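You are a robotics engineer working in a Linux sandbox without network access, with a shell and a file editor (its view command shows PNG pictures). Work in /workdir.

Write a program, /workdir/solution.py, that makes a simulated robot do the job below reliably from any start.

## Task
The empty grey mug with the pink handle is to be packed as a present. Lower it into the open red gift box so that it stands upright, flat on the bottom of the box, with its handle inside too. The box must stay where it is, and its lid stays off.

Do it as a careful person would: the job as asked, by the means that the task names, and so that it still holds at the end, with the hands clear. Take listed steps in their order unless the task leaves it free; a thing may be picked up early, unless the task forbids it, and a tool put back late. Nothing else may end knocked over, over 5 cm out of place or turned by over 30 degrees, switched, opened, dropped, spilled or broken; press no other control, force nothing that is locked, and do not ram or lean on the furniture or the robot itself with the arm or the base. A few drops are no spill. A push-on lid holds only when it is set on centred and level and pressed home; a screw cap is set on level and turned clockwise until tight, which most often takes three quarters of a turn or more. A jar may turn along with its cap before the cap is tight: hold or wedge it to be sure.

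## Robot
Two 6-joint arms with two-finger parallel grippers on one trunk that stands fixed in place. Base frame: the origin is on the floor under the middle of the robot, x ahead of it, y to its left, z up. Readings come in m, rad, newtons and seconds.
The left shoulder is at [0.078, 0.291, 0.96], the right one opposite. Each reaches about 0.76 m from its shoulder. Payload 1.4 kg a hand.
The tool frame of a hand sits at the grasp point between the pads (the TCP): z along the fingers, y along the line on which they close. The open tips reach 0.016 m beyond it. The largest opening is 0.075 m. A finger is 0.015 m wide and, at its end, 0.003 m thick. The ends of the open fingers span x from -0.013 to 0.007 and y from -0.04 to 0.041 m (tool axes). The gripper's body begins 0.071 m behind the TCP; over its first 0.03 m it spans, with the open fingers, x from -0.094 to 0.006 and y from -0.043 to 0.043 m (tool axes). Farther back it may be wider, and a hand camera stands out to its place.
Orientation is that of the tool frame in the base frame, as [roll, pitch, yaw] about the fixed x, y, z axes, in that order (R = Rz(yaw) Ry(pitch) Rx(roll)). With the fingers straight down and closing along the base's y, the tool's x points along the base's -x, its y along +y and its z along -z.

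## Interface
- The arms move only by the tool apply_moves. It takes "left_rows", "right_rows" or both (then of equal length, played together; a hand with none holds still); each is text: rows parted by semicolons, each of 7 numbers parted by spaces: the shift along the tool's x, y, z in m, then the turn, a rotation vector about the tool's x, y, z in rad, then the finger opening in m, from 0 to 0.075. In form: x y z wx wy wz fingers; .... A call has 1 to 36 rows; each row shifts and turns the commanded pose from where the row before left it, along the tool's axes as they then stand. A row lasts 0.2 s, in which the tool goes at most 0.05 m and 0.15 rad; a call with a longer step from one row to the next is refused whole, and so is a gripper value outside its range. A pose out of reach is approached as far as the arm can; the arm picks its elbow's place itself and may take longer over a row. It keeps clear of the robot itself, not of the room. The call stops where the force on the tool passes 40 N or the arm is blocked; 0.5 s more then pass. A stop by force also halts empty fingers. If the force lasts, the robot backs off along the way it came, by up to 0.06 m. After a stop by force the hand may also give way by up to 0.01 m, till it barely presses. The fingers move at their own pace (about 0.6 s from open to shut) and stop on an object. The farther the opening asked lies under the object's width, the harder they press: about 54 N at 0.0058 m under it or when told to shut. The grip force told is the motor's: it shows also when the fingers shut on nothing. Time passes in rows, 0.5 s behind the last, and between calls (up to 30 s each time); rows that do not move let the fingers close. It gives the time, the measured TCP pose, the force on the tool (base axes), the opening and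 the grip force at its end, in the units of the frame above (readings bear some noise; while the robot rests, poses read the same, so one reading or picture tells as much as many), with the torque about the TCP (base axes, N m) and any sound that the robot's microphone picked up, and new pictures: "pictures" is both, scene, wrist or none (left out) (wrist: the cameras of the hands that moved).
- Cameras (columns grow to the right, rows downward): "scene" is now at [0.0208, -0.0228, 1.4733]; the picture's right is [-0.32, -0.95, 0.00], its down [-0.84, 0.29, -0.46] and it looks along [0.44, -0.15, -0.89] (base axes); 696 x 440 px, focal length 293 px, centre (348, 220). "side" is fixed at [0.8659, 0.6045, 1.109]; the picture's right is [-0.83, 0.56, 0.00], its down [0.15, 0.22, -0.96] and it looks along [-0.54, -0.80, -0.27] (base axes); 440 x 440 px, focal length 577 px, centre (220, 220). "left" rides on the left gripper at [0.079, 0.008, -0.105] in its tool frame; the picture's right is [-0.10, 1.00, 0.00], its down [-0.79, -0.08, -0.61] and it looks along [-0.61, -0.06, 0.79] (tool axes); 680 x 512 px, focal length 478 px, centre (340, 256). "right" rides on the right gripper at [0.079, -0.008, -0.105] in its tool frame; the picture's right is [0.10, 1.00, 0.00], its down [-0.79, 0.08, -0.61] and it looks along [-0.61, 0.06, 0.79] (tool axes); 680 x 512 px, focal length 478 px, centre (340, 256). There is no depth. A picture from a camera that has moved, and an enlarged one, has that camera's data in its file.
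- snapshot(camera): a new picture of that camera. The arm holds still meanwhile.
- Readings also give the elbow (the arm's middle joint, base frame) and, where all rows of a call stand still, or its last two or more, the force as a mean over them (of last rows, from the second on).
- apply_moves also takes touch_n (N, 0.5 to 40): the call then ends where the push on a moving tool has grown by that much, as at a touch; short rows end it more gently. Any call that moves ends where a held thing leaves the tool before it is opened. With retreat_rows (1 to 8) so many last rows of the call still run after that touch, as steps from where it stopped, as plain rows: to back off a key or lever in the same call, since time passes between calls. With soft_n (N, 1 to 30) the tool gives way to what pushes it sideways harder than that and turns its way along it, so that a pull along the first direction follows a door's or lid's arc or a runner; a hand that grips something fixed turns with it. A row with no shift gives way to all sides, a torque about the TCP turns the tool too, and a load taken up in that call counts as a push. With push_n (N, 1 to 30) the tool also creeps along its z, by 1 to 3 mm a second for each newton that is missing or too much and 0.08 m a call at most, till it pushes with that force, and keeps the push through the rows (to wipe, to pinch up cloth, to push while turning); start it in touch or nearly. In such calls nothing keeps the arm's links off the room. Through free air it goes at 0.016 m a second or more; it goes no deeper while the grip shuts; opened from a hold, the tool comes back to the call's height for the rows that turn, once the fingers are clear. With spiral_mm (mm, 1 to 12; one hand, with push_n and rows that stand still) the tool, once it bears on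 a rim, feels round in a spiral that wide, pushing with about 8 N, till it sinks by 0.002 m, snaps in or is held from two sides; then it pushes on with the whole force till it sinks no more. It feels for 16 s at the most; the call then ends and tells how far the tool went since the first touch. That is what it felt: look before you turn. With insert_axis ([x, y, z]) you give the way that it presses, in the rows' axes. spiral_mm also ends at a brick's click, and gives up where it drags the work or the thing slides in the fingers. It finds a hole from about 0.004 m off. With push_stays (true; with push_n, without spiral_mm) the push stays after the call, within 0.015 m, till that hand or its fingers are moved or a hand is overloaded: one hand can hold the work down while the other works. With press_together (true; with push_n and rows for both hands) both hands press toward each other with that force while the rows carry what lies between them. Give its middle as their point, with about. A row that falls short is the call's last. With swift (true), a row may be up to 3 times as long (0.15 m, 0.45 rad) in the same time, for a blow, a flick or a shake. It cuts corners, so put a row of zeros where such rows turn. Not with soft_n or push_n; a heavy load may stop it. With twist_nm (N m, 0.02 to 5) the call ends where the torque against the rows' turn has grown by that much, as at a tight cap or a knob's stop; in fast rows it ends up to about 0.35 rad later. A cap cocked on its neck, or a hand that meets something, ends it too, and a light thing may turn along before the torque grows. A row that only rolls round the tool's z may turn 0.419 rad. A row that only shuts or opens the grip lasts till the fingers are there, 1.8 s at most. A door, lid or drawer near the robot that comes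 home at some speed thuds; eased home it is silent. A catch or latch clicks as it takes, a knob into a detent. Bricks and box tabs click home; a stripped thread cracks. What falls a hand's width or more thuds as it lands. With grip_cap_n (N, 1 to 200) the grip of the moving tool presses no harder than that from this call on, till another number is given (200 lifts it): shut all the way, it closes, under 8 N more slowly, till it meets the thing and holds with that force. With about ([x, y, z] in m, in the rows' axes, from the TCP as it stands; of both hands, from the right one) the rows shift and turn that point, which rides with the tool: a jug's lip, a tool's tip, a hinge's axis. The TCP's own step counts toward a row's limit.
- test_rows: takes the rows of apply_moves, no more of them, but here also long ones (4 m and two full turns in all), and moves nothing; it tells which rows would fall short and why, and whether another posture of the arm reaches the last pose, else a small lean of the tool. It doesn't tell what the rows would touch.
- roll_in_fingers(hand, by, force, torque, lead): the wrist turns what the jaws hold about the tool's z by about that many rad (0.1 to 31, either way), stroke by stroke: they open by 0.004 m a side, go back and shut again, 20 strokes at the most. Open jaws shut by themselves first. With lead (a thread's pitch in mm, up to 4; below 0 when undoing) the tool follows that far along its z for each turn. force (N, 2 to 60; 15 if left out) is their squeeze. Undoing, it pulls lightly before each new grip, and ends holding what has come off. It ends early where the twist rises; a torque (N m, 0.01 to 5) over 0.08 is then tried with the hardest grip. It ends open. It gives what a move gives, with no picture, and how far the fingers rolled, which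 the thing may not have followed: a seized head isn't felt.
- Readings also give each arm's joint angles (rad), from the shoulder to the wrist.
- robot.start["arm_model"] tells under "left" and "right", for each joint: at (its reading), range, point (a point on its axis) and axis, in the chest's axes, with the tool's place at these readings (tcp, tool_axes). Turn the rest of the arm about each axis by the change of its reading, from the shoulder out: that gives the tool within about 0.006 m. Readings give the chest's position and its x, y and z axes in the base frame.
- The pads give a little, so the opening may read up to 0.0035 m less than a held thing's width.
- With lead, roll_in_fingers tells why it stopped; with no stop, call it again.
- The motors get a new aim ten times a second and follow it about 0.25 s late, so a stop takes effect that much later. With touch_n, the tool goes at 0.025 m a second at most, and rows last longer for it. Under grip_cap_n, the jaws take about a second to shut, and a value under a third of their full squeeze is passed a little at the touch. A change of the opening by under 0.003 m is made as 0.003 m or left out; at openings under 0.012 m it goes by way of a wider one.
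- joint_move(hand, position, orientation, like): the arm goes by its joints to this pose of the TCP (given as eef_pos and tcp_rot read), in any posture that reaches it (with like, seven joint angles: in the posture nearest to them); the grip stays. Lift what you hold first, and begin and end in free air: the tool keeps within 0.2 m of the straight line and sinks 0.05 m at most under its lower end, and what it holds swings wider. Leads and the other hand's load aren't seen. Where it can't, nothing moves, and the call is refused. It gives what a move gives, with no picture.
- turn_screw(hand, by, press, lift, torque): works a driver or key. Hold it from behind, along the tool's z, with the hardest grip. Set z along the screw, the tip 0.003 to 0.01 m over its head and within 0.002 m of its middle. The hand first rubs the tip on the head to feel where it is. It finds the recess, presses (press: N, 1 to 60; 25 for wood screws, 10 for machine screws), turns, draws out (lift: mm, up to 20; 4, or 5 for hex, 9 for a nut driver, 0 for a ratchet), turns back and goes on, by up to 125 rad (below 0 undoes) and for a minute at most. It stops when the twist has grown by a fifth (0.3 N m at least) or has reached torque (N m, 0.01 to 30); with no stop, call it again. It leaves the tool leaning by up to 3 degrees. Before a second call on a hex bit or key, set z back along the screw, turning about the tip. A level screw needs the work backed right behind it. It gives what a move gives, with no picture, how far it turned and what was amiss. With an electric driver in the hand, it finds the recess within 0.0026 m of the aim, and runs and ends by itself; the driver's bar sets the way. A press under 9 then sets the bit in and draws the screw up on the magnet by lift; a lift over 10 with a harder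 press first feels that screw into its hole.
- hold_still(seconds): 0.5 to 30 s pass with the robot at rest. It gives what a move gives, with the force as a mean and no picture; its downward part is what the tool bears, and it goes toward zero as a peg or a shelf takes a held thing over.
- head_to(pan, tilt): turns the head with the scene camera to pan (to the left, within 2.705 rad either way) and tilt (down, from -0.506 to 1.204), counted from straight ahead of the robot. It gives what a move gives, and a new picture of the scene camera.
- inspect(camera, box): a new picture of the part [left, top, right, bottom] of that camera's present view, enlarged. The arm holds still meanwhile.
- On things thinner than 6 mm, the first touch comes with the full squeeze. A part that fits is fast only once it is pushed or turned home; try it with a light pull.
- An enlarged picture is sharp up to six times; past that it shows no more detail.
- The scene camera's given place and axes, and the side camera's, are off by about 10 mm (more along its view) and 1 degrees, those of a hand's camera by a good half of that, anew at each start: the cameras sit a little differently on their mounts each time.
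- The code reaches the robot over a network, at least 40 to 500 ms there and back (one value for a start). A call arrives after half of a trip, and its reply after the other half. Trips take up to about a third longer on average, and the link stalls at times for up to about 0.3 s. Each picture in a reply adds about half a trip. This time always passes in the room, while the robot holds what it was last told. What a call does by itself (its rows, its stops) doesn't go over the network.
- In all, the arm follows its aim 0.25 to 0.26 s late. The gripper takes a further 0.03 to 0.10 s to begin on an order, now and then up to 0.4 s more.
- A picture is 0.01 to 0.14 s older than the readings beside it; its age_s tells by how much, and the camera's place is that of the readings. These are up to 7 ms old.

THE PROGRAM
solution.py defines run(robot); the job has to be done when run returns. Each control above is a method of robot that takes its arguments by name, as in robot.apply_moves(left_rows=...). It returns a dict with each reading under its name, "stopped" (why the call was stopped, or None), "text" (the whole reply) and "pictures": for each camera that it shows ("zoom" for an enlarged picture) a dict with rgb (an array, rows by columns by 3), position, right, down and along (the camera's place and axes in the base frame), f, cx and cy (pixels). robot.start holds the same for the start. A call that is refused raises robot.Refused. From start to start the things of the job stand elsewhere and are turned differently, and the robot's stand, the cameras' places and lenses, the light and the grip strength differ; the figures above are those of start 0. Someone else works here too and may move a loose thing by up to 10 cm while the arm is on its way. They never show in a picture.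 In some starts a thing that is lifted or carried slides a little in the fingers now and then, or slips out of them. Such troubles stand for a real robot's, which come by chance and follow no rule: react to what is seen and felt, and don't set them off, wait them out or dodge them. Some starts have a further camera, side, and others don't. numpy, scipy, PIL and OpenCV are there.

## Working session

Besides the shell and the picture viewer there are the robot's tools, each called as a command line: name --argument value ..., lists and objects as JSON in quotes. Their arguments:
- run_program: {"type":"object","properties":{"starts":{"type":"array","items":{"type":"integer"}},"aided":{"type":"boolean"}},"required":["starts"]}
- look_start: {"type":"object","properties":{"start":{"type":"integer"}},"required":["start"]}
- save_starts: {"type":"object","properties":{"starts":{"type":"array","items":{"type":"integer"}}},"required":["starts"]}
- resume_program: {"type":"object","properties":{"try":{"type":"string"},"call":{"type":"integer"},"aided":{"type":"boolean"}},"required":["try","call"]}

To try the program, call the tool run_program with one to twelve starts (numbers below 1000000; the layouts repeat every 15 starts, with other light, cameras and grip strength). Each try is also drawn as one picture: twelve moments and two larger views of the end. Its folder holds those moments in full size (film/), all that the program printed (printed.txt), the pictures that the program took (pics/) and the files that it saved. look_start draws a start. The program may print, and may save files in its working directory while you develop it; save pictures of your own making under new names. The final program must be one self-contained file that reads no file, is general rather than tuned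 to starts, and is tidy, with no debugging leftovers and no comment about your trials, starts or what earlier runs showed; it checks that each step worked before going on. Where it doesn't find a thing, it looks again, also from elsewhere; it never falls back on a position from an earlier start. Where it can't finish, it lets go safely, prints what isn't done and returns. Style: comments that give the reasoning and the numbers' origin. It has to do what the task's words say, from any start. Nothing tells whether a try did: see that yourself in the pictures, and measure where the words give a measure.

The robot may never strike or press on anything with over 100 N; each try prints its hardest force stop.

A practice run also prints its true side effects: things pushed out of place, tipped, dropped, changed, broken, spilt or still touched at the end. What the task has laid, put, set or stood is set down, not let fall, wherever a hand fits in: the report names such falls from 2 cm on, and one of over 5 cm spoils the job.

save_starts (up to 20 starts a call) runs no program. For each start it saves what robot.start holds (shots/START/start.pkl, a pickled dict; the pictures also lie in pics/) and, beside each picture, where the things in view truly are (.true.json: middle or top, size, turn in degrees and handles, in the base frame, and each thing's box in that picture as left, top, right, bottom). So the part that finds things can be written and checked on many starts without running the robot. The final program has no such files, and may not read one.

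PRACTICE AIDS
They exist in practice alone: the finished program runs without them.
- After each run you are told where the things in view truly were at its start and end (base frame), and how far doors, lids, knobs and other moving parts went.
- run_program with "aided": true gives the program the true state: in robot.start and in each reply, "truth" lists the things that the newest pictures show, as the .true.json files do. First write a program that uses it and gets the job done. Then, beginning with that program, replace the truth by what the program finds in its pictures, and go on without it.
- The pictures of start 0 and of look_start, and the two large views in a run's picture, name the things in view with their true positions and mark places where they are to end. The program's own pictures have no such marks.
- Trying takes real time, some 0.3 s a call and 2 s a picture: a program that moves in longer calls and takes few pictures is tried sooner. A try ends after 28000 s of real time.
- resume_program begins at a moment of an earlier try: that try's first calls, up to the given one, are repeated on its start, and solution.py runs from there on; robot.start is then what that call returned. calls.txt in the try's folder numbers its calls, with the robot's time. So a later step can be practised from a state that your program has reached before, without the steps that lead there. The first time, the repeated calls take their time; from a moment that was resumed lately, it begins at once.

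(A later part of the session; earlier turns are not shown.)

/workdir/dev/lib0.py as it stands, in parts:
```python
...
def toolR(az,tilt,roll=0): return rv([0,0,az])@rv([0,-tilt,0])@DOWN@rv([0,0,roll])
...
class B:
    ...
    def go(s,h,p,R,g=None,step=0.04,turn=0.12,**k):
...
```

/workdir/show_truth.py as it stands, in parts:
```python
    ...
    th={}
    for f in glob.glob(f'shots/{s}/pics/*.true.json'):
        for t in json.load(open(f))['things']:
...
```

run_program --starts '[0]' --aided true

```text
start 0: the program ran to its end; ended at 26 s after 26 calls; force stops 0; side effects: none; picture: runs/002_start0/film.png
truly, at the start (base frame, m): mug middle [0.631, 0.139, 0.8], turned 161.0 degrees; gift box top [0.562, -0.088, 0.754], turned 52.0 degrees; gift box middle [0.562, -0.088, 0.798], turned 52.0 degrees; pen pot middle [0.59, -0.356, 0.799], turned -90.0 degrees; box lid middle [0.59, 0.33, 0.776], turned -90.0 degrees
truly, at the end (base frame, m): mug middle [0.631, 0.139, 0.8], turned 161.0 degrees; gift box top [0.562, -0.088, 0.754], turned 52.0 degrees; gift box middle [0.562, -0.088, 0.798], turned 52.0 degrees; box lid middle [0.59, 0.33, 0.776], turned -90.0 degrees; stapler arm middle [0.805, 0.198, 0.791], turned to -0.0 degrees (shut 0.0, open 9.0); stapler middle [0.805, 0.2, 0.766], turned -90.0 degrees; ink pad lid middle [0.84, -0.013, 0.754], turned to 180.0 degrees (shut 0.0, open 180.0); ink pad middle [0.84, -0.086, 0.757], turned 0.0 degrees
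truly, parts that move: stapler arm turns from 0 (shut) to 9 (open) degrees: -0 at the start, -0 to -0 on the way, -0 at the end; ink pad lid turns from 0 (shut) to 180 (open) degrees: 180 at the start, 180 to 180 on the way, 180 at the end
.2, -2.9] w 0.075 None t 16.1
right cmd [0.5   0.056 1.   ] err mm [ 0.5 -1.3  3.6] deg [ 0.2385 -0.3923  0.2985] F [-6.0, -5.2, -2.7] w 0.075 None t 17.0
right cmd [0.5   0.058 1.   ] err mm [-0.6 -1.4  3.1] deg [ 0.1701 -0.3698  0.2614] F [-6.3, -5.4, -3.0] w 0.075 None t 18.0
right cmd [0.5   0.056 1.   ] err mm [ 0.5 -0.4  3. ] deg [ 0.1372 -0.3228  0.1468] F [-6.0, -4.4, -2.9] w 0.075 None t 18.9
right cmd [0.5   0.054 1.   ] err mm [0.8 1.  3.4] deg [ 0.2344 -0.4645  0.0894] F [6.6, 5.5, 3.3] w 0.075 None t 19.8
right cmd [0.5   0.052 1.   ] err mm [ 0.1  1.5 -0.5] deg [-0.1224  0.055   0.0898] F [2.9, 3.3, 1.8] w 0.075 None t 20.7
right cmd [0.5  0.05 1.  ] err mm [-1.2  1.9 -5.6] deg [-0.5847  0.5716  0.0743] F [4.6, 4.0, 2.7] w 0.075 None t 21.7
{'stopped': None, 'text': 'right hand would fall short: row 1 (row 1: the arm is stretched; short by 0.198 m and 0.0 rad; no clear posture reaches the last pose from here)', 'right hand would fall short': 'row 1 (row 1: the arm is stretched; short by 0.198 m and 0.0 rad; no clear posture reaches the last pose from here)', 'truth': [{'name': 'mug', 'centre': [0.631, 0.139, 0.8], 'size': [0.119, 0.08, 0.1], 'yaw': 161.0, 'tilt': 0, 'foot_top_z': [0.75, 0.85]}, {'name': 'gift box', 'top': [0.562, -0.088, 0.754], 'size': [0.124, 0.124], 'yaw': 52.0}, {'name': 'gift box', 'centre': [0.562, -0.088, 0.798], 'size': [0.131, 0.131, 0.097], 'yaw': 52.0, 'tilt': 0, 'foot_top_z': [0.75, 0.847]}, {'name': 'box lid', 'centre': [0.59, 0.33, 0.776], 'size': [0.139, 0.139, 0.052], 'yaw': -90.0, 'tilt':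 0, 'foot_top_z': [0.75, 0.802]}, {'name': 'stapler arm', 'centre': [0.805, 0.198, 0.791], 'handles': [[0.805, 0.24, 0.806]], 'moves': 'turns', 'axis': [-1.0, 0.0, 0.0], 'pivot': [0.805, 0.141, 0.774], 'now': -0.0, 'shut_open': [0.0, 9.0]}, {'name': 'stapler', 'centre': [0.805, 0.2, 0.766], 'size': [0.15, 0.038, 0.032], 'yaw': -90.0, 'tilt': 0, 'foot_top_z': [0.75, 0.782]}, {'name': 'ink pad lid', 'centre': [0.84, -0.013, 0.754], 'moves': 'turns', 'axis': [-1.0, 0.0, 0.0], 'pivot': [0.84, -0.049, 0.763], 'now': 180.0, 'shut_open': [0.0, 180.0]}, {'name': 'ink pad', 'centre': [0.84, -0.086, 0.757], 'size': [0.11, 0.072, 0.014], 'yaw': 0.0, 'tilt': 0, 'foot_top_z': [0.75, 0.764]}], 'pictures': {}}
right cmd [0.5  0.05 1.  ] err mm [-1.2  1.1 -7.6] deg [-0.6493  0.6663  0.0172] F [3.0, 3.4, 1.6] w 0.0 None t 24.2
right cmd [0.5  0.05 1.  ] err mm [-1.2  1.1 -7.6] deg [-0.6493  0.6663  0.0172] F [3.1, 3.2, 0.3] w 0.0 None t 25.1
```

```bash
cd /workdir; cut -c1-400 runs/002_start0/printed.txt | grep -v "^\[{\|^{'stopped" | head -120; ls runs/002_start0 runs/002_start0/pics; head -30 runs/002_start0/calls.txt | cut -c1-150
```

```text
left cmd [0.25 0.45 1.  ] err mm [-3.8 -4.  -1.8] deg [ 0.1122  0.3344 -0.0811] F [0.2, -1.6, -0.5] w 0.075 None t 2.3
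clock: 2.3
left_eef_pos: [0.2462, 0.446, 0.9982]
left_tcp_rot: [3.138, -0.005, -2.843]
left_wrist_force: [0.2, -1.6, -0.5]
left_torque: [0.02, 0.06, 0.06]
left_grip_width: 0.075
left_finger_force: 0.1
left_joint angles: [-0.606, 0.026, 0.0, 1.728, 1.391, 1.576, -0.305]
left_elbow: [0.0819, 0.315, 1.2239]
right_eef_pos: [0.3601, -0.1599, 0.9408]
right_tcp_rot: [3.134, 0.0, -3.14]
right_wrist_force: [0.1, 0.2, -0.2]
right_torque: [0.03, -0.01, 0.0]
right_grip_width: 0.075
right_finger_force: 0.1
right_joint angles: [0.384, 0.389, 0.0, 1.515, 1.236, 1.566, 0.382]
right_elbow: [0.1711, -0.2551, 1.2041]
left joints allow a turn about the tool's z of: [1.745, -2.443]
chest position: [0.0001, 0.0001, 0.9601]
chest axes: [[1.0, 0.0, 0.0], [0.0, 1.0, 0.0], [0.0, 0.0, 1.0]]
head pan, tilt: [-0.328, 1.091]
dict_keys(['stopped', 'text', 'clock', 'left_eef_pos', 'left_tcp_rot', 'left_wrist_force', 'left_torque', 'left_grip_width', 'left_finger_force', 'left_joint angles', 'left_elbow', 'right_eef_pos', 'right_tcp_rot', 'right_wrist_force', 'right_torque', 'right_grip_width', 'right_finger_force', 'right_joint angles', 'right_elbow', "left joints allow a turn about the tool's z of", 'chest position', '
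right cmd [ 0.25 -0.45  1.  ] err mm [-2.6  3.8 -0.4] deg [-0.0529  0.1366 -0.3203] F [-4.2, 3.4, -3.9] w 0.075 None t 4.6
right cmd [ 0.25 -0.45  1.  ] err mm [-2.4  3.7 -0.3] deg [-0.1627  0.1704 -0.091 ] F [-2.7, 1.2, -1.7] w 0.075 None t 5.5
right cmd [ 0.25 -0.45  1.  ] err mm [-2.4  3.7 -0.3] deg [-0.1627  0.1704 -0.091 ] F [-1.5, 1.3, -1.8] w 0.075 None t 6.5
right cmd [ 0.25 -0.45  1.  ] err mm [-2.3  3.7 -0.3] deg [-0.1627  0.1704 -0.091 ] F [-2.4, 0.3, -2.1] w 0.075 None t 7.4
clock: 8.7
left_eef_pos: [0.2463, 0.4462, 0.9983]
left_tcp_rot: [3.136, -0.003, -2.842]
left_wrist_force: [-1.7, -1.8, -1.6]
left_torque: [0.02, 0.03, 0.0]
left_grip_width: 0.075
left_finger_force: 0.0
left_joint angles: [-0.606, 0.028, 0.0, 1.726, 1.391, 1.576, -0.305]
left_elbow: [0.0819, 0.315, 1.2239]
right_eef_pos: [0.2477, -0.4464, 0.9998]
right_tcp_rot: [-3.138, -0.002, 2.84]
right_wrist_force: [-2.5, 1.8, -2.5]
right_torque: [-0.01, -0.03, -0.04]
right_grip_width: 0.075
right_finger_force: 0.0
right_joint angles: [-0.606, 0.03, 0.0, 1.717, 1.395, 1.574, -0.302]
right_elbow: [0.0831, -0.3159, 1.2239]
chest position: [0.0001, 0.0001, 0.9601]
chest axes: [[1.0, 0.0, 0.0], [0.0, 1.0, 0.0], [0.0, 0.0, 1.0]]
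head pan, tilt: [-0.099, 0.869]
2.90 times; it has an f, cx and cy of its own {'position': array([ 0.0404, -0.0086,  1.4909]), 'right': array([-0.0996, -0.995 ,  0.    ]), 'down': array([-0.7603,  0.0761, -0.6451]), 'along': array([ 0.6419, -0.0642, -0.7641]), 'f': 848.7, 'cx': 371.2, 'cy': 234.5, 'age_s': 0.018, 'rgb': (440, 696, 3)}
4.40 times; it has an f, cx and cy of its own {'position': array([ 0.0404, -0.0086,  1.4909]), 'right': array([-0.0996, -0.995 ,  0.    ]), 'down': array([-0.7603,  0.0761, -0.6451]), 'along': array([ 0.6419, -0.0642, -0.7641]), 'f': 1287.7, 'cx': 656.0, 'cy': 264.0, 'age_s': 0.038, 'rgb': (440, 696, 3)}
{'position': array([ 0.0404, -0.0086,  1.4909]), 'right': array([-0.0996, -0.995 ,  0.    ]), 'down': array([-0.7603,  0.0761, -0.6451]), 'along': array([ 0.6419, -0.0642, -0.7641]), 'f': 1430.8, 'cx': 313.8, 'cy': 244.4, 'age_s': 0.026, 'rgb': (440, 696, 3)}
right cmd [ 0.4  -0.05  1.  ] err mm [-3.7 -1.4 -2.6] deg [-0.077   0.7092 -0.2033] F [-2.1, -2.2, -0.5] w 0.075 None t 12.8
right cmd [0.5  0.05 1.  ] err mm [-2.  -0.2  0.4] deg [ 0.1086 -0.2035  0.2985] F [-9.4, -9.5, -5.6] w 0.075 None t 14.3
right cmd [0.5   0.052 1.   ] err mm [-0.7 -0.2  2.3] deg [ 0.2127 -0.3405  0.3053] F [-7.3, -5.5, -3.2] w 0.075 None t 15.2
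right cmd [0.5   0.054 1.   ] err mm [-0.6 -0.3  2.4] deg [ 0.1701 -0.3698  0.2614] F [-6.2, -5.2, -2.9] w 0.075 None t 16.1
right cmd [0.5   0.056 1.   ] err mm [ 0.5 -1.3  3.6] deg [ 0.2385 -0.3923  0.2985] F [-6.0, -5.2, -2.7] w 0.075 None t 17.0
right cmd [0.5   0.058 1.   ] err mm [-0.6 -1.4  3.1] deg [ 0.1701 -0.3698  0.2614] F [-6.3, -5.4, -3.0] w 0.075 None t 18.0
right cmd [0.5   0.056 1.   ] err mm [ 0.5 -0.4  3. ] deg [ 0.1372 -0.3228  0.1468] F [-6.0, -4.4, -2.9] w 0.075 None t 18.9
right cmd [0.5   0.054 1.   ] err mm [0.8 1.  3.4] deg [ 0.2344 -0.4645  0.0894] F [6.6, 5.5, 3.3] w 0.075 None t 19.8
right cmd [0.5   0.052 1.   ] err mm [ 0.1  1.5 -0.5] deg [-0.1224  0.055   0.0898] F [2.9, 3.3, 1.8] w 0.075 None t 20.7
right cmd [0.5  0.05 1.  ] err mm [-1.2  1.9 -5.6] deg [-0.5847  0.5716  0.0743] F [4.6, 4.0, 2.7] w 0.075 None t 21.7
right cmd [0.5  0.05 1.  ] err mm [-1.2  1.1 -7.6] deg [-0.6493  0.6663  0.0172] F [3.0, 3.4, 1.6] w 0.0 None t 24.2
right cmd [0.5  0.05 1.  ] err mm [-1.2  1.1 -7.6] deg [-0.6493  0.6663  0.0172] F [3.1, 3.2, 0.3] w 0.0 None t 25.1
runs/002_start0:
calls.txt
film
film.png
pics
printed.txt
solution.py

runs/002_start0/pics:
000_left.json
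000_left.png
000_right.json
000_right.png
000_scene.json
000_scene.png
000_side.json
000_side.png
007_scene.json
007_scene.png
008_zoom.json
008_zoom.png
009_zoom.json
009_zoom.png
010_zoom.json
010_zoom.png
023_right.json
023_right.png
024_side.json
024_side.png
025_scene.json
025_scene.png
028_right.json
028_right.png
028_scene.json
028_scene.png
029_side.json
029_side.png
1 2.3 s apply_moves
2 4.6 s apply_moves
3 5.5 s apply_moves
4 6.5 s apply_moves
5 7.4 s apply_moves
6 8.7 s head_to
7 9.1 s inspect
8 9.4 s inspect
9 9.7 s inspect
10 12.8 s apply_moves
11 14.3 s apply_moves
12 15.2 s apply_moves
13 16.1 s apply_moves
14 17.0 s apply_moves
15 18.0 s apply_moves
16 18.9 s apply_moves
17 19.8 s apply_moves
18 20.7 s apply_moves
19 21.7 s apply_moves
20 21.9 s snapshot
21 22.2 s snapshot
22 22.5 s snapshot
23 22.9 s test_rows
24 24.2 s apply_moves
25 25.1 s apply_moves
26 25.5 s snapshot
```

```bash
cd /workdir; cat > dev/mont.py <<'E'
import sys,cv2,numpy as np
# usage: mont.py out cols scale files...
def mont(ims,cols,scale=1.0):
    ims=[cv2.resize(i,None,fx=scale,fy=scale,interpolation=cv2.INTER_AREA if scale<1 else cv2.INTER_CUBIC) for i in ims]
    h=max(i.shape[0] for i in ims);w=max(i.shape[1] for i in ims)
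    rows=-(-len(ims)//cols); o=np.zeros((rows*h,cols*w,3),np.uint8)
    for k,i in enumerate(ims): o[k//cols*h:k//cols*h+i.shape[0],k%cols*w:k%cols*w+i.shape[1]]=i
    return o
if __name__=='__main__':
    cv2.imwrite(sys.argv[1],mont([cv2.imread(f) for f in sys.argv[4:]],int(sys.argv[2]),float(sys.argv[3])))
E
P=runs/002_start0/pics; python3 dev/mont.py pics/a.png 2 1 $P/007_scene.png $P/009_zoom.png $P/010_zoom.png $P/023_right.png $P/028_right.png $P/029_side.png
```

```text
(no output)
```

View /workdir/pics/a.png

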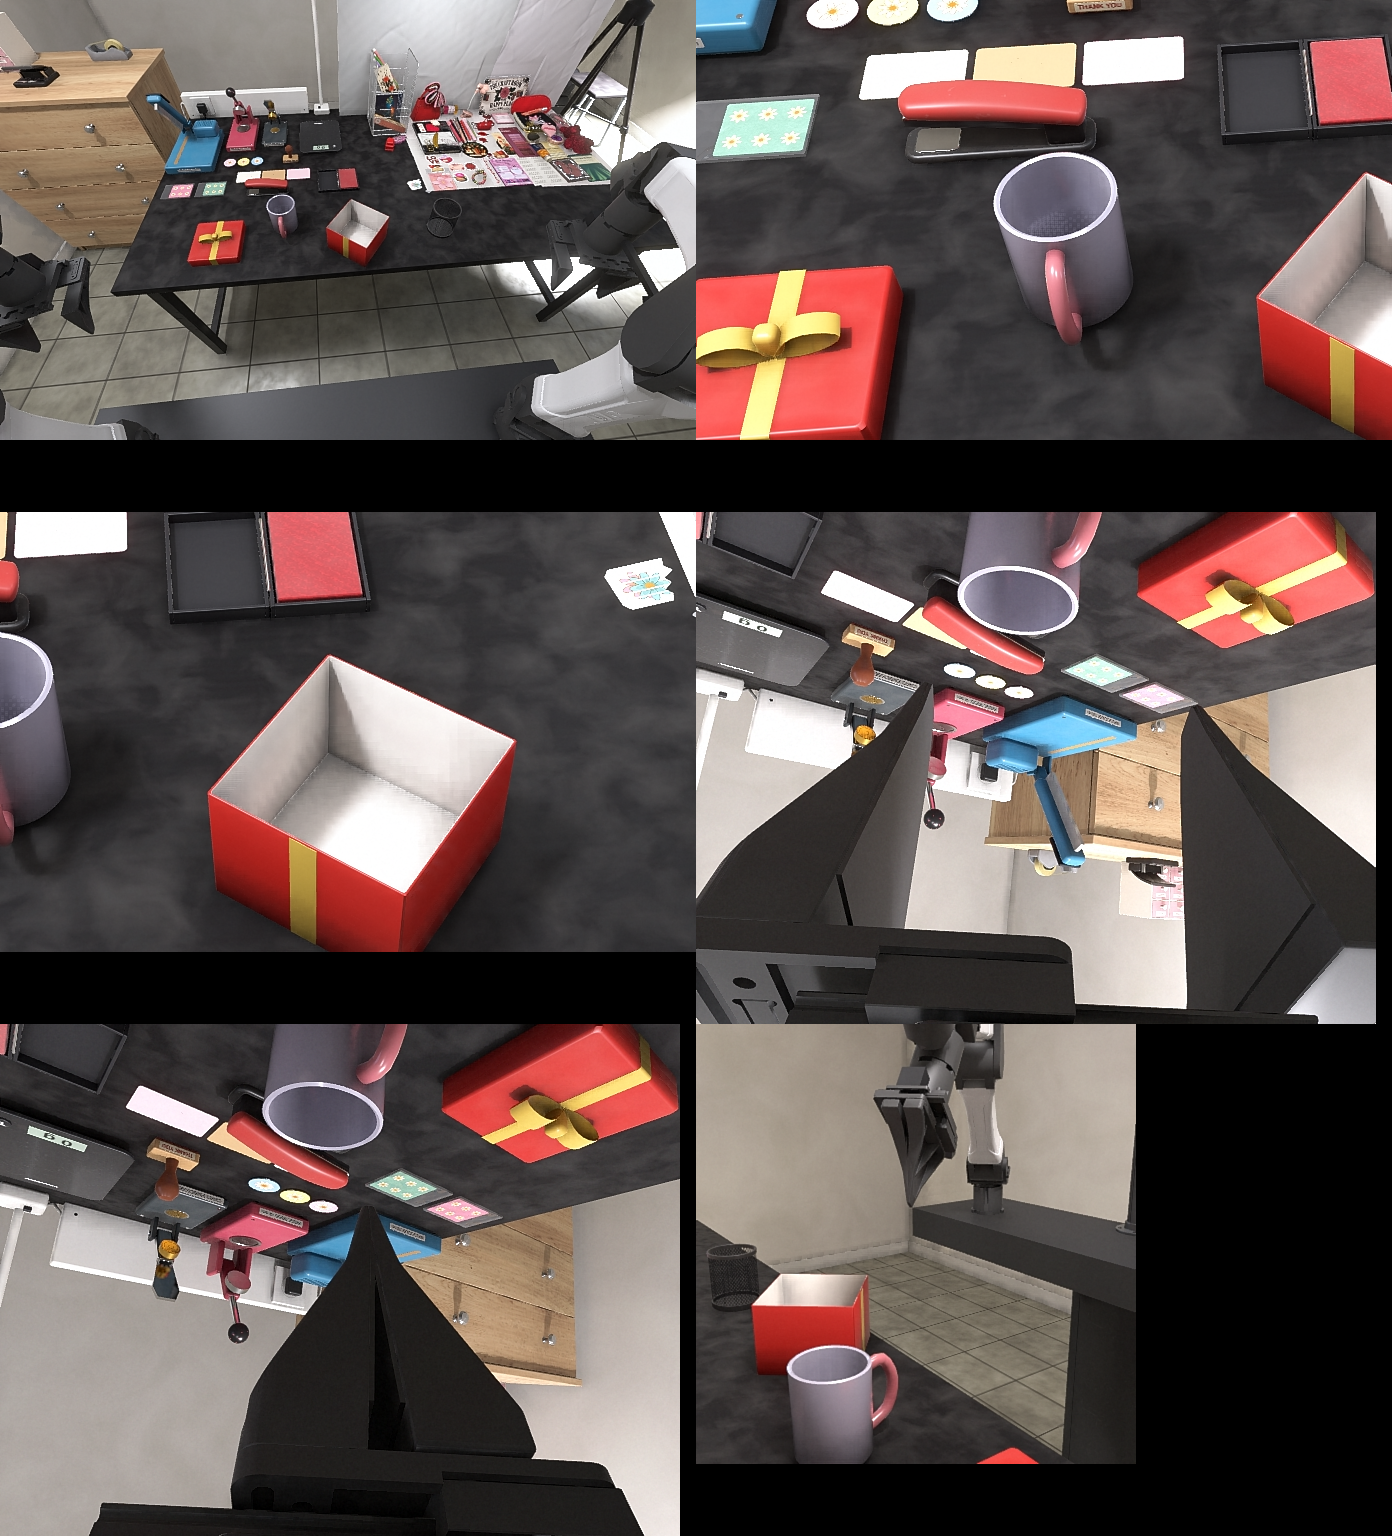

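```bash
cd /workdir; cat >> dev/lib0.py <<'E'
def proj(c,P):
    d=np.asarray(P,float)-c['position']; z=d@c['along']
    return np.stack([c['cx']+c['f']*(d@c['right'])/z,c['cy']+c['f']*(d@c['down'])/z],-1)
def zoom(robot,name,c,P,rad):
    u=proj(c,P); k=rad*c['f']/np.linalg.norm(np.asarray(P)-c['position']); H,W=c['rgb'].shape[:2]
    return robot.inspect(camera=name,box=[int(max(0,u[0]-k)),int(max(0,u[1]-k)),int(min(W,u[0]+k)),int(min(H,u[1]+k))])
def truth(r,name):
    for t in r.get('truth',[]):
        if t['name']==name and 'centre' in t: return t
class Rec:
    """records every reply that has pictures"""
    def __init__(s,robot): s._r=robot; s.log=[]; s.start=robot.start; s.Refused=robot.Refused; s.last=robot.start
    def __getattr__(s,n):
        f=getattr(s._r,n)
        def g(**k):
            r=f(**k)
            if 'left_eef_pos' in r: s.last=r
            if r.get('pictures'): s.log.append((n,k,r,{a:b for a,b in s.last.items() if a not in('pictures','truth','text')}))
            return r
        return g
    def save(s): pickle.dump(s.log,open('log.pkl','wb'))
E
cat > dev/e2.py <<'E'
def run(robot):
    robot=Rec(robot); b=B(robot)
    b.go('left',[0.25,0.45,1.0],toolR(0.3,0))
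    b.go('right',[0.25,-0.45,1.0],toolR(-0.3,0))
    r=robot.head_to(pan=-0.1,tilt=0.87); c=r['pictures']['scene']
    m=np.array(truth(r,'mug')['centre']); x=np.array(truth(r,'gift box')['centre'])
    zoom(robot,'scene',c,m,0.09); zoom(robot,'scene',c,x,0.12)
    if 'side' in robot.start['pictures']:
        s=robot.start['pictures']['side']
        for P,rad in((m,0.09),(x,0.11)):
            try: zoom(robot,'side',s,P,rad)
            except robot.Refused as e: print(e)
    az=np.arctan2(x[1]+0.3,x[0]-0.06); d=np.array([np.cos(az),np.sin(az),0])
    for back,z,t in((0.2,1.0,0.1),(0.16,1.0,0.3),(0.13,0.95,0.6),(0.1,0.9,0.7),(0.13,0.95,0.6),(0.2,1.0,0.1)):
        p=x-back*d; p[2]=z
        b.go('right',p,toolR(az,t),pictures='wrist')
    az=np.arctan2(x[1]-0.1,x[0]-0.4); d=np.array([np.cos(az),np.sin(az),0])
    b.go('right',[0.25,-0.45,1.0],toolR(-0.3,0))
    for back,z,t in((0.25,1.0,0.3),(0.2,0.95,0.5)):
        p=x-back*d; p[2]=z
        b.go('left',p,toolR(az,t),pictures='wrist')
    robot.save()
E
cat dev/lib0.py dev/e2.py > solution.py
```

```text
(no output)
```

run_program --starts '[0,6,8,12]' --aided true

```text
start 0: the program crashed; ended at 6 s after 3 calls; force stops 0; side effects: none; picture: runs/003_start0/film.png
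truly, at the start (base frame, m): mug middle [0.631, 0.139, 0.8], turned 161.0 degrees; gift box top [0.562, -0.088, 0.754], turned 52.0 degrees; gift box middle [0.562, -0.088, 0.798], turned 52.0 degrees; pen pot middle [0.59, -0.356, 0.799], turned -90.0 degrees; box lid middle [0.59, 0.33, 0.776], turned -90.0 degrees
truly, at the end (base frame, m): mug middle [0.631, 0.139, 0.8], turned 161.0 degrees; gift box top [0.562, -0.088, 0.754], turned 52.0 degrees; pen pot middle [0.59, -0.356, 0.799], turned -90.0 degrees; box lid middle [0.59, 0.33, 0.776], turned -90.0 degrees
left cmd [0.25 0.45 1.  ] err mm [-4.3 -3.8 -1.8] deg [0.1457 0.2252 0.0909] F [-2.7, -3.6, -2.6] w 0.075 None t 2.3
right cmd [ 0.25 -0.45  1.  ] err mm [-2.5  3.8 -0.2] deg [-0.323   0.0401 -0.0341] F [-2.7, 2.7, -3.7] w 0.075 None t 4.6
Traceback (most recent call last):
  File "solution.py", line 57, in run
    m=np.array(truth(r,'mug')['centre']); x=np.array(truth(r,'gift box')['centre'])
                                                     ~~~~~~~~~~~~~~~~~~~^^^^^^^^^^
TypeError: 'NoneType' object is not subscriptable

start 6: the program crashed; ended at 4 s after 3 calls; force stops 0; side effects: none; picture: runs/003_start6/film.png
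truly, at the start (base frame, m): mug middle [0.632, 0.111, 0.8], turned -91.0 degrees; gift box middle [0.581, -0.166, 0.798], turned 164.0 degrees; pen pot middle [0.634, -0.35, 0.799], turned -90.0 degrees; box lid middle [0.59, 0.38, 0.776], turned -90.0 degrees
truly, at the end (base frame, m): mug middle [0.632, 0.111, 0.8], turned -91.0 degrees; box lid middle [0.59, 0.38, 0.776], turned -90.0 degrees; pen pot middle [0.634, -0.35, 0.799], turned -90.0 degrees
left cmd [0.25 0.45 1.  ] err mm [ 0.   1.4 -0.7] deg [ 0.046   0.5533 -0.368 ] F [3.1, 1.8, 0.8] w 0.0751 None t 1.2
right cmd [ 0.25 -0.45  1.  ] err mm [-0.8  0.3  1.9] deg [-0.2812 -0.2131  0.0801] F [-2.9, 3.0, -1.0] w 0.0751 None t 3.3
Traceback (most recent call last):
  File "solution.py", line 57, in run
    m=np.array(truth(r,'mug')['centre']); x=np.array(truth(r,'gift box')['centre'])
                                                     ~~~~~~~~~~~~~~~~~~~^^^^^^^^^^
TypeError: 'NoneType' object is not subscriptable

start 8: the program crashed; ended at 7 s after 3 calls; force stops 0; side effects: none; picture: runs/003_start8/film.png
truly, at the start (base frame, m): mug middle [0.576, 0.069, 0.8], turned 40.0 degrees; gift box top [0.53, -0.105, 0.754], turned -144.0 degrees; gift box middle [0.53, -0.105, 0.798], turned -144.0 degrees; pen pot middle [0.54, -0.337, 0.799], turned -90.0 degrees; box lid middle [0.54, 0.33, 0.776], turned -90.0 degrees
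truly, at the end (base frame, m): mug middle [0.576, 0.069, 0.8], turned 40.0 degrees; gift box top [0.53, -0.105, 0.754], turned -144.0 degrees; pen pot middle [0.54, -0.337, 0.799], turned -90.0 degrees; box lid middle [0.54, 0.33, 0.776], turned -90.0 degrees
left cmd [0.25 0.45 1.  ] err mm [-2.9  0.6  4. ] deg [0.5042 0.0364 0.0917] F [-2.8, -3.1, -2.0] w 0.075 None t 2.5
right cmd [ 0.25 -0.45  1.  ] err mm [-1.4  1.1  0.4] deg [-0.2819 -0.2121 -0.3209] F [-2.0, 2.8, -2.9] w 0.075 None t 4.9
Traceback (most recent call last):
  File "solution.py", line 57, in run
    m=np.array(truth(r,'mug')['centre']); x=np.array(truth(r,'gift box')['centre'])
                                                     ~~~~~~~~~~~~~~~~~~~^^^^^^^^^^
TypeError: 'NoneType' object is not subscriptable

start 12: the program crashed; ended at 6 s after 3 calls; force stops 0; side effects: none; picture: runs/003_start12/film.png
truly, at the start (base frame, m): mug middle [0.611, 0.026, 0.8], turned 42.0 degrees; gift box middle [0.617, -0.163, 0.798], turned 1.0 degrees; box lid middle [0.64, 0.33, 0.776], turned -90.0 degrees
truly, at the end (base frame, m): mug middle [0.611, 0.026, 0.8], turned 42.0 degrees; pen pot middle [0.64, -0.518, 0.799], turned -90.0 degrees
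left cmd [0.25 0.45 1.  ] err mm [-2.6 -0.9 -1.2] deg [ 0.2853 -0.0316  0.0342] F [-4.0, -4.1, -3.9] w 0.075 None t 2.4
right cmd [ 0.25 -0.45  1.  ] err mm [0.  0.4 1.2] deg [-0.1965  0.0612 -0.2058] F [-3.6, 2.7, -3.0] w 0.075 None t 4.3
Traceback (most recent call last):
  File "solution.py", line 57, in run
    m=np.array(truth(r,'mug')['centre']); x=np.array(truth(r,'gift box')['centre'])
                                                     ~~~~~~~~~~~~~~~~~~~^^^^^^^^^^
TypeError: 'NoneType' object is not subscriptable
```

```bash
cd /workdir; python3 - <<'E'
import json,glob
T={}
for s in range(15):
    m=b=None
    for f in glob.glob(f'shots/{s}/pics/*.true.json'):
        for t in json.load(open(f))['things']:
            if t['name']=='mug': m=t['centre'][:2]+[t['yaw']]
            if t['name']=='gift box': b=t.get('centre',t.get('top'))[:2]+[t['yaw']]
    T[s]=(m,b or [0.63,-0.14,0])
open('dev/tt.py','w').write('TT='+repr(T)+'''
def layout(r):
    m=[t for t in r['truth'] if t['name']=='mug'][0]['centre']
    return min(TT,key=lambda s:abs(TT[s][0][0]-m[0])+abs(TT[s][0][1]-m[1]))
''')
E
sed -i "s/x=np.array(truth(r,'gift box')\['centre'\])/x=np.array(TT[layout(r)][1][:2]+[0.8])/" dev/e2.py; cat dev/lib0.py dev/tt.py dev/e2.py > solution.py
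```

```text
(no output)
```

run_program --starts '[0,6,8,10]' --aided true

```text
start 0: the program ran to its end; ended at 23 s after 16 calls; force stops 0; side effects: none; picture: runs/004_start0/film.png
truly, at the start (base frame, m): mug middle [0.631, 0.139, 0.8], turned 161.0 degrees; gift box top [0.562, -0.088, 0.754], turned 52.0 degrees; gift box middle [0.562, -0.088, 0.798], turned 52.0 degrees; pen pot middle [0.59, -0.356, 0.799], turned -90.0 degrees; box lid middle [0.59, 0.33, 0.776], turned -90.0 degrees
truly, at the end (base frame, m): mug middle [0.631, 0.139, 0.8], turned 161.0 degrees; gift box top [0.562, -0.088, 0.754], turned 52.0 degrees; gift box middle [0.562, -0.088, 0.798], turned 52.0 degrees; box lid middle [0.59, 0.33, 0.776], turned -90.0 degrees; pen pot middle [0.59, -0.356, 0.799], turned -90.0 degrees
truly, parts that move: ink pad lid turns from 0 (shut) to 180 (open) degrees: 180 at the start, 180 to 180 on the way, 180 at the end; stapler arm turns from 0 (shut) to 9 (open) degrees: -0 at the start, -0 to -0 on the way, -0 at the end
left cmd [0.25 0.45 1.  ] err mm [-4.3 -3.8 -1.8] deg [0.1457 0.2252 0.0909] F [-2.7, -3.6, -2.6] w 0.075 None t 2.3
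right cmd [ 0.25 -0.45  1.  ] err mm [-2.5  3.8 -0.2] deg [-0.323   0.0401 -0.0341] F [-2.7, 2.7, -3.7] w 0.075 None t 4.6
right cmd [ 0.3778 -0.1658  1.    ] err mm [-1.1559  1.3083  2.    ] deg [0.3685 0.0934 0.038 ] F [-5.4, -3.2, -4.3] w 0.075 None t 9.6
right cmd [ 0.4146 -0.1502  1.    ] err mm [ 1.1953  1.6466 -2.9   ] deg [-0.2975  0.9316 -0.0882] F [1.0, 1.1, -0.1] w 0.075 None t 10.9
right cmd [ 0.4422 -0.1386  0.95  ] err mm [ 2.7586  1.1754 -1.1   ] deg [-0.2859  0.6256  0.1016] F [6.9, 3.9, 2.5] w 0.075 None t 12.3
right cmd [ 0.4699 -0.1269  0.9   ] err mm [1.822  1.7041 7.4   ] deg [ 0.1326 -0.3794  0.0927] F [-1.5, -0.5, 1.6] w 0.075 None t 13.6
right cmd [ 0.4422 -0.1386  0.95  ] err mm [-1.0414 -0.3246 -6.9   ] deg [-0.2416  0.6443  0.0191] F [-2.3, -0.1, -2.8] w 0.075 None t 14.8
right cmd [ 0.3778 -0.1658  1.    ] err mm [-1.0559 -0.5917 -0.3   ] deg [-0.0765 -0.3437  0.2082] F [-5.3, -1.9, -3.2] w 0.075 None t 16.6
right cmd [ 0.25 -0.45  1.  ] err mm [ 1.2  2.1 -0.6] deg [-0.0832 -0.1542  0.0233] F [-2.5, 4.8, -4.1] w 0.075 None t 19.1
left cmd [0.3988 0.1014 1.    ] err mm [-1.105   1.5132 -0.8   ] deg [ 0.1288 -0.1486  0.402 ] F [-8.5, 4.4, -5.0] w 0.075 None t 21.8
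left cmd [0.4314 0.0635 0.95  ] err mm [-2.344  -1.4095  2.7   ] deg [ 0.3906 -0.3668  0.1162] F [-1.3, 2.1, 0.3] w 0.075 None t 23.0

start 6: the program ran to its end; ended at 19 s after 16 calls; force stops 0; side effects: none; picture: runs/004_start6/film.png
truly, at the start (base frame, m): mug middle [0.632, 0.111, 0.8], turned -91.0 degrees; gift box middle [0.581, -0.166, 0.798], turned 164.0 degrees; pen pot middle [0.634, -0.35, 0.799], turned -90.0 degrees; box lid middle [0.59, 0.38, 0.776], turned -90.0 degrees
truly, at the end (base frame, m): mug middle [0.632, 0.111, 0.8], turned -91.0 degrees; gift box middle [0.581, -0.166, 0.798], turned 164.0 degrees; ink pad lid middle [0.84, 0.037, 0.754], turned to 180.0 degrees (shut 0.0, open 180.0); ink pad middle [0.84, -0.036, 0.757], turned 0.0 degrees; box lid middle [0.59, 0.38, 0.776], turned -90.0 degrees; pen pot middle [0.634, -0.35, 0.799], turned -90.0 degrees; stapler arm middle [0.805, 0.248, 0.791], turned to -0.0 degrees (shut 0.0, open 9.0); stapler middle [0.805, 0.25, 0.766], turned -90.0 degrees
truly, parts that move: ink pad lid turns from 0 (shut) to 180 (open) degrees: 180 at the start, 180 to 180 on the way, 180 at the end; stapler arm turns from 0 (shut) to 9 (open) degrees: -0 at the start, -0 to -0 on the way, -0 at the end
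left cmd [0.25 0.45 1.  ] err mm [-0.1  1.2 -0.9] deg [-0.0625  0.5199 -0.5967] F [1.6, -0.6, 0.1] w 0.0751 None t 1.2
right cmd [ 0.25 -0.45  1.  ] err mm [-1.   0.8  1.1] deg [-0.2474 -0.1036  0.0803] F [-4.0, 3.4, -2.9] w 0.0751 None t 3.4
right cmd [ 0.3873 -0.2158  1.    ] err mm [0.096  3.2182 3.    ] deg [ 0.5083 -0.6975  0.0257] F [-7.9, -2.0, -4.2] w 0.0751 None t 6.8
right cmd [ 0.426  -0.2059  1.    ] err mm [ 2.0568  2.6545 -1.5   ] deg [-0.0575  0.5767 -0.0966] F [8.2, 2.2, 3.4] w 0.0751 None t 7.8
right cmd [ 0.4551 -0.1984  0.95  ] err mm [ 1.0024  0.0818 -2.9   ] deg [-0.1587  0.3142 -0.0598] F [6.1, 1.9, 1.6] w 0.0751 None t 8.9
right cmd [ 0.4842 -0.1909  0.9   ] err mm [3.348  0.7091 4.3   ] deg [ 0.0754 -0.5722 -0.0677] F [-0.6, 0.1, 2.3] w 0.0751 None t 9.9
right cmd [ 0.4551 -0.1984  0.95  ] err mm [-1.0976 -0.6182 -8.4   ] deg [-0.1257  0.7958 -0.0721] F [-3.2, -0.6, -1.9] w 0.0751 None t 10.9
right cmd [ 0.3873 -0.2158  1.    ] err mm [-0.404   0.2182  2.6   ] deg [ 0.1735 -0.3103  0.0009] F [-9.0, -2.3, -4.5] w 0.0751 None t 12.5
right cmd [ 0.25 -0.45  1.  ] err mm [-1.4  2.  -1.8] deg [-0.0115 -0.1164  0.0807] F [-4.6, 2.5, -3.9] w 0.0751 None t 14.7
left cmd [0.4404 0.0407 1.    ] err mm [-0.8587  3.7117 -0.4   ] deg [ 0.0166 -0.2269  0.446 ] F [-9.8, 7.0, -6.2] w 0.0751 None t 17.7
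left cmd [ 0.4685 -0.0006  0.95  ] err mm [ 3.213   1.4494 -6.3   ] deg [1.285  0.6585 0.3668] F [1.7, -0.9, -0.6] w 0.0751 None t 18.7

start 8: the program ran to its end; ended at 26 s after 16 calls; force stops 0; side effects: none; picture: runs/004_start8/film.png
truly, at the start (base frame, m): mug middle [0.576, 0.069, 0.8], turned 40.0 degrees; gift box top [0.53, -0.105, 0.754], turned -144.0 degrees; gift box middle [0.53, -0.105, 0.798], turned -144.0 degrees; pen pot middle [0.54, -0.337, 0.799], turned -90.0 degrees; box lid middle [0.54, 0.33, 0.776], turned -90.0 degrees
truly, at the end (base frame, m): mug middle [0.576, 0.069, 0.8], turned 40.0 degrees; gift box top [0.53, -0.105, 0.754], turned -144.0 degrees; gift box middle [0.53, -0.105, 0.798], turned -144.0 degrees; box lid middle [0.54, 0.33, 0.776], turned -90.0 degrees; pen pot middle [0.54, -0.337, 0.799], turned -90.0 degrees; stapler arm middle [0.755, 0.198, 0.791], turned to -0.0 degrees (shut 0.0, open 9.0); ink pad lid middle [0.79, -0.013, 0.754], turned to 180.0 degrees (shut 0.0, open 180.0); ink pad middle [0.79, -0.086, 0.757], turned 0.0 degrees
truly, parts that move: ink pad lid turns from 0 (shut) to 180 (open) degrees: 180 at the start, 180 to 180 on the way, 180 at the end; stapler arm turns from 0 (shut) to 9 (open) degrees: -0 at the start, -0 to -0 on the way, -0 at the end
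left cmd [0.25 0.45 1.  ] err mm [-2.4  0.3  3.7] deg [0.5041 0.0377 0.3782] F [-1.5, -2.1, -0.1] w 0.075 None t 2.5
right cmd [ 0.25 -0.45  1.  ] err mm [-2.2  1.9 -0.4] deg [-0.1291  0.2797  0.081 ] F [-5.1, 2.3, -4.6] w 0.075 None t 5.0
right cmd [ 0.3453 -0.1816  1.    ] err mm [-2.0685  0.6439 -1.7   ] deg [0.167  0.1317 0.2103] F [-4.6, -2.9, -3.6] w 0.075 None t 10.8
right cmd [ 0.3822 -0.1663  1.    ] err mm [ 0.4852  1.1151 -3.5   ] deg [-0.1251  0.8165  0.0201] F [1.3, -0.1, 0.1] w 0.075 None t 12.2
right cmd [ 0.4099 -0.1548  0.95  ] err mm [ 0.4754  0.4185 -2.9   ] deg [-0.1482  0.5586 -0.2747] F [1.6, 1.9, 2.0] w 0.075 None t 13.8
right cmd [ 0.4376 -0.1433  0.9   ] err mm [0.6657 1.622  4.3   ] deg [ 0.3635 -0.4698 -0.0778] F [0.5, 1.0, 3.6] w 0.075 None t 15.1
right cmd [ 0.4099 -0.1548  0.95  ] err mm [-1.7246 -0.3815 -5.    ] deg [-0.1577  0.4308 -0.0262] F [-0.9, -0.3, -3.1] w 0.075 None t 16.5
right cmd [ 0.3453 -0.1816  1.    ] err mm [-2.1685 -0.8561 -0.4   ] deg [-0.0702 -0.2156  0.2321] F [-4.6, -2.3, -3.5] w 0.075 None t 18.4
right cmd [ 0.25 -0.45  1.  ] err mm [-2.2  0.9 -0.2] deg [ 0.0324 -0.01    0.0806] F [-2.1, 1.9, -1.1] w 0.075 None t 21.1
left cmd [0.3961 0.1061 1.    ] err mm [-2.1145  1.5729 -0.2   ] deg [0.4708 0.3274 0.3974] F [0.0, 0.0, -0.5] w 0.075 None t 24.3
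left cmd [0.4229 0.0639 0.95  ] err mm [2.1084 1.7983 7.2   ] deg [ 0.1459 -0.6567  0.4649] F [0.5, 0.8, 3.3] w 0.075 None t 25.7

start 10: the program ran to its end; ended at 21 s after 16 calls; force stops 0; side effects: none; picture: runs/004_start10/film.png
truly, at the start (base frame, m): mug middle [0.677, 0.061, 0.8], turned -70.0 degrees
truly, at the end (base frame, m): mug middle [0.677, 0.061, 0.8], turned -70.0 degrees; gift box middle [0.703, -0.146, 0.798], turned -131.0 degrees; box lid middle [0.64, 0.38, 0.776], turned -90.0 degrees; ink pad lid middle [0.89, 0.037, 0.754], turned to 180.0 degrees (shut 0.0, open 180.0); ink pad middle [0.89, -0.036, 0.757], turned 0.0 degrees; pen pot middle [0.64, -0.478, 0.799], turned -90.0 degrees
truly, parts that move: ink pad lid turns from 0 (shut) to 180 (open) degrees: 180 at the start, 180 to 180 on the way, 180 at the end
left cmd [0.25 0.45 1.  ] err mm [ 2.1 -3.1  2.5] deg [ 0.2644 -0.158   0.0344] F [-3.6, -3.8, -3.0] w 0.0751 None t 2.4
right cmd [ 0.25 -0.45  1.  ] err mm [-3.5  0.5  1.3] deg [-0.0026  0.3007  0.0236] F [-0.8, 1.9, -1.8] w 0.0751 None t 4.6
right cmd [ 0.4374 -0.1941  1.    ] err mm [-0.6423 -1.4487 -0.1   ] deg [ 0.5312 -0.5061 -0.1359] F [-8.4, -2.5, -4.4] w 0.0751 None t 8.5
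right cmd [ 0.476  -0.1832  1.    ] err mm [ 0.0461 -0.459  -5.3   ] deg [ 0.1106  0.7447 -0.0828] F [8.2, 1.4, 3.7] w 0.0751 None t 9.5
right cmd [ 0.5048 -0.1751  0.95  ] err mm [ 0.1625 -0.4667 -6.3   ] deg [-0.1735  0.9034 -0.1248] F [7.7, 1.9, 1.9] w 0.0751 None t 10.7
right cmd [ 0.5337 -0.167   0.9   ] err mm [ 0.6788 -0.2744  8.    ] deg [ 0.251  -0.6438 -0.2311] F [-0.6, -1.3, 2.1] w 0.0751 None t 11.7
right cmd [ 0.5048 -0.1751  0.95  ] err mm [-1.1375 -1.1667 -6.5   ] deg [-0.1275  0.5593 -0.0421] F [-4.8, -1.4, -2.2] w 0.0751 None t 12.9
right cmd [ 0.4374 -0.1941  1.    ] err mm [-1.0423 -0.7487  3.1   ] deg [ 0.3037 -0.7479 -0.0514] F [-7.8, -2.8, -3.5] w 0.0751 None t 14.5
right cmd [ 0.25 -0.45  1.  ] err mm [ 2.2  1.5 -2.4] deg [ 0.1211  0.0824 -0.0913] F [3.2, -0.4, 1.2] w 0.0751 None t 16.7
left cmd [0.457  0.0405 1.    ] err mm [1.2763 0.3029 0.5   ] deg [-0.2212 -0.1834  0.6278] F [-9.0, 4.9, -5.2] w 0.0751 None t 19.7
left cmd [0.4916 0.0044 0.95  ] err mm [ 2.7811  1.1024 -6.    ] deg [0.7589 0.6159 0.0476] F [11.6, -6.7, 2.8] w 0.0751 None t 20.9
```

```bash
cd /workdir; sed -i 's/\[0.63, -0.14, 0\]/[0.703, -0.146, -131.0]/' dev/tt.py; P=runs/004_start6/pics; ls $P | grep png | tr '\n' ' '; python3 dev/mont.py pics/a.png 3 0.7 $(ls $P/*.png | grep -v "000_\|_scene" | sed -n '1p;3,9p;12p')
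```

```text
000_left.png 000_right.png 000_scene.png 000_side.png 003_scene.png 004_zoom.png 005_zoom.png 006_zoom.png 007_zoom.png 008_right.png 009_right.png 010_right.png 011_right.png 013_right.png 014_right.png 016_left.png 018_left.png 
```

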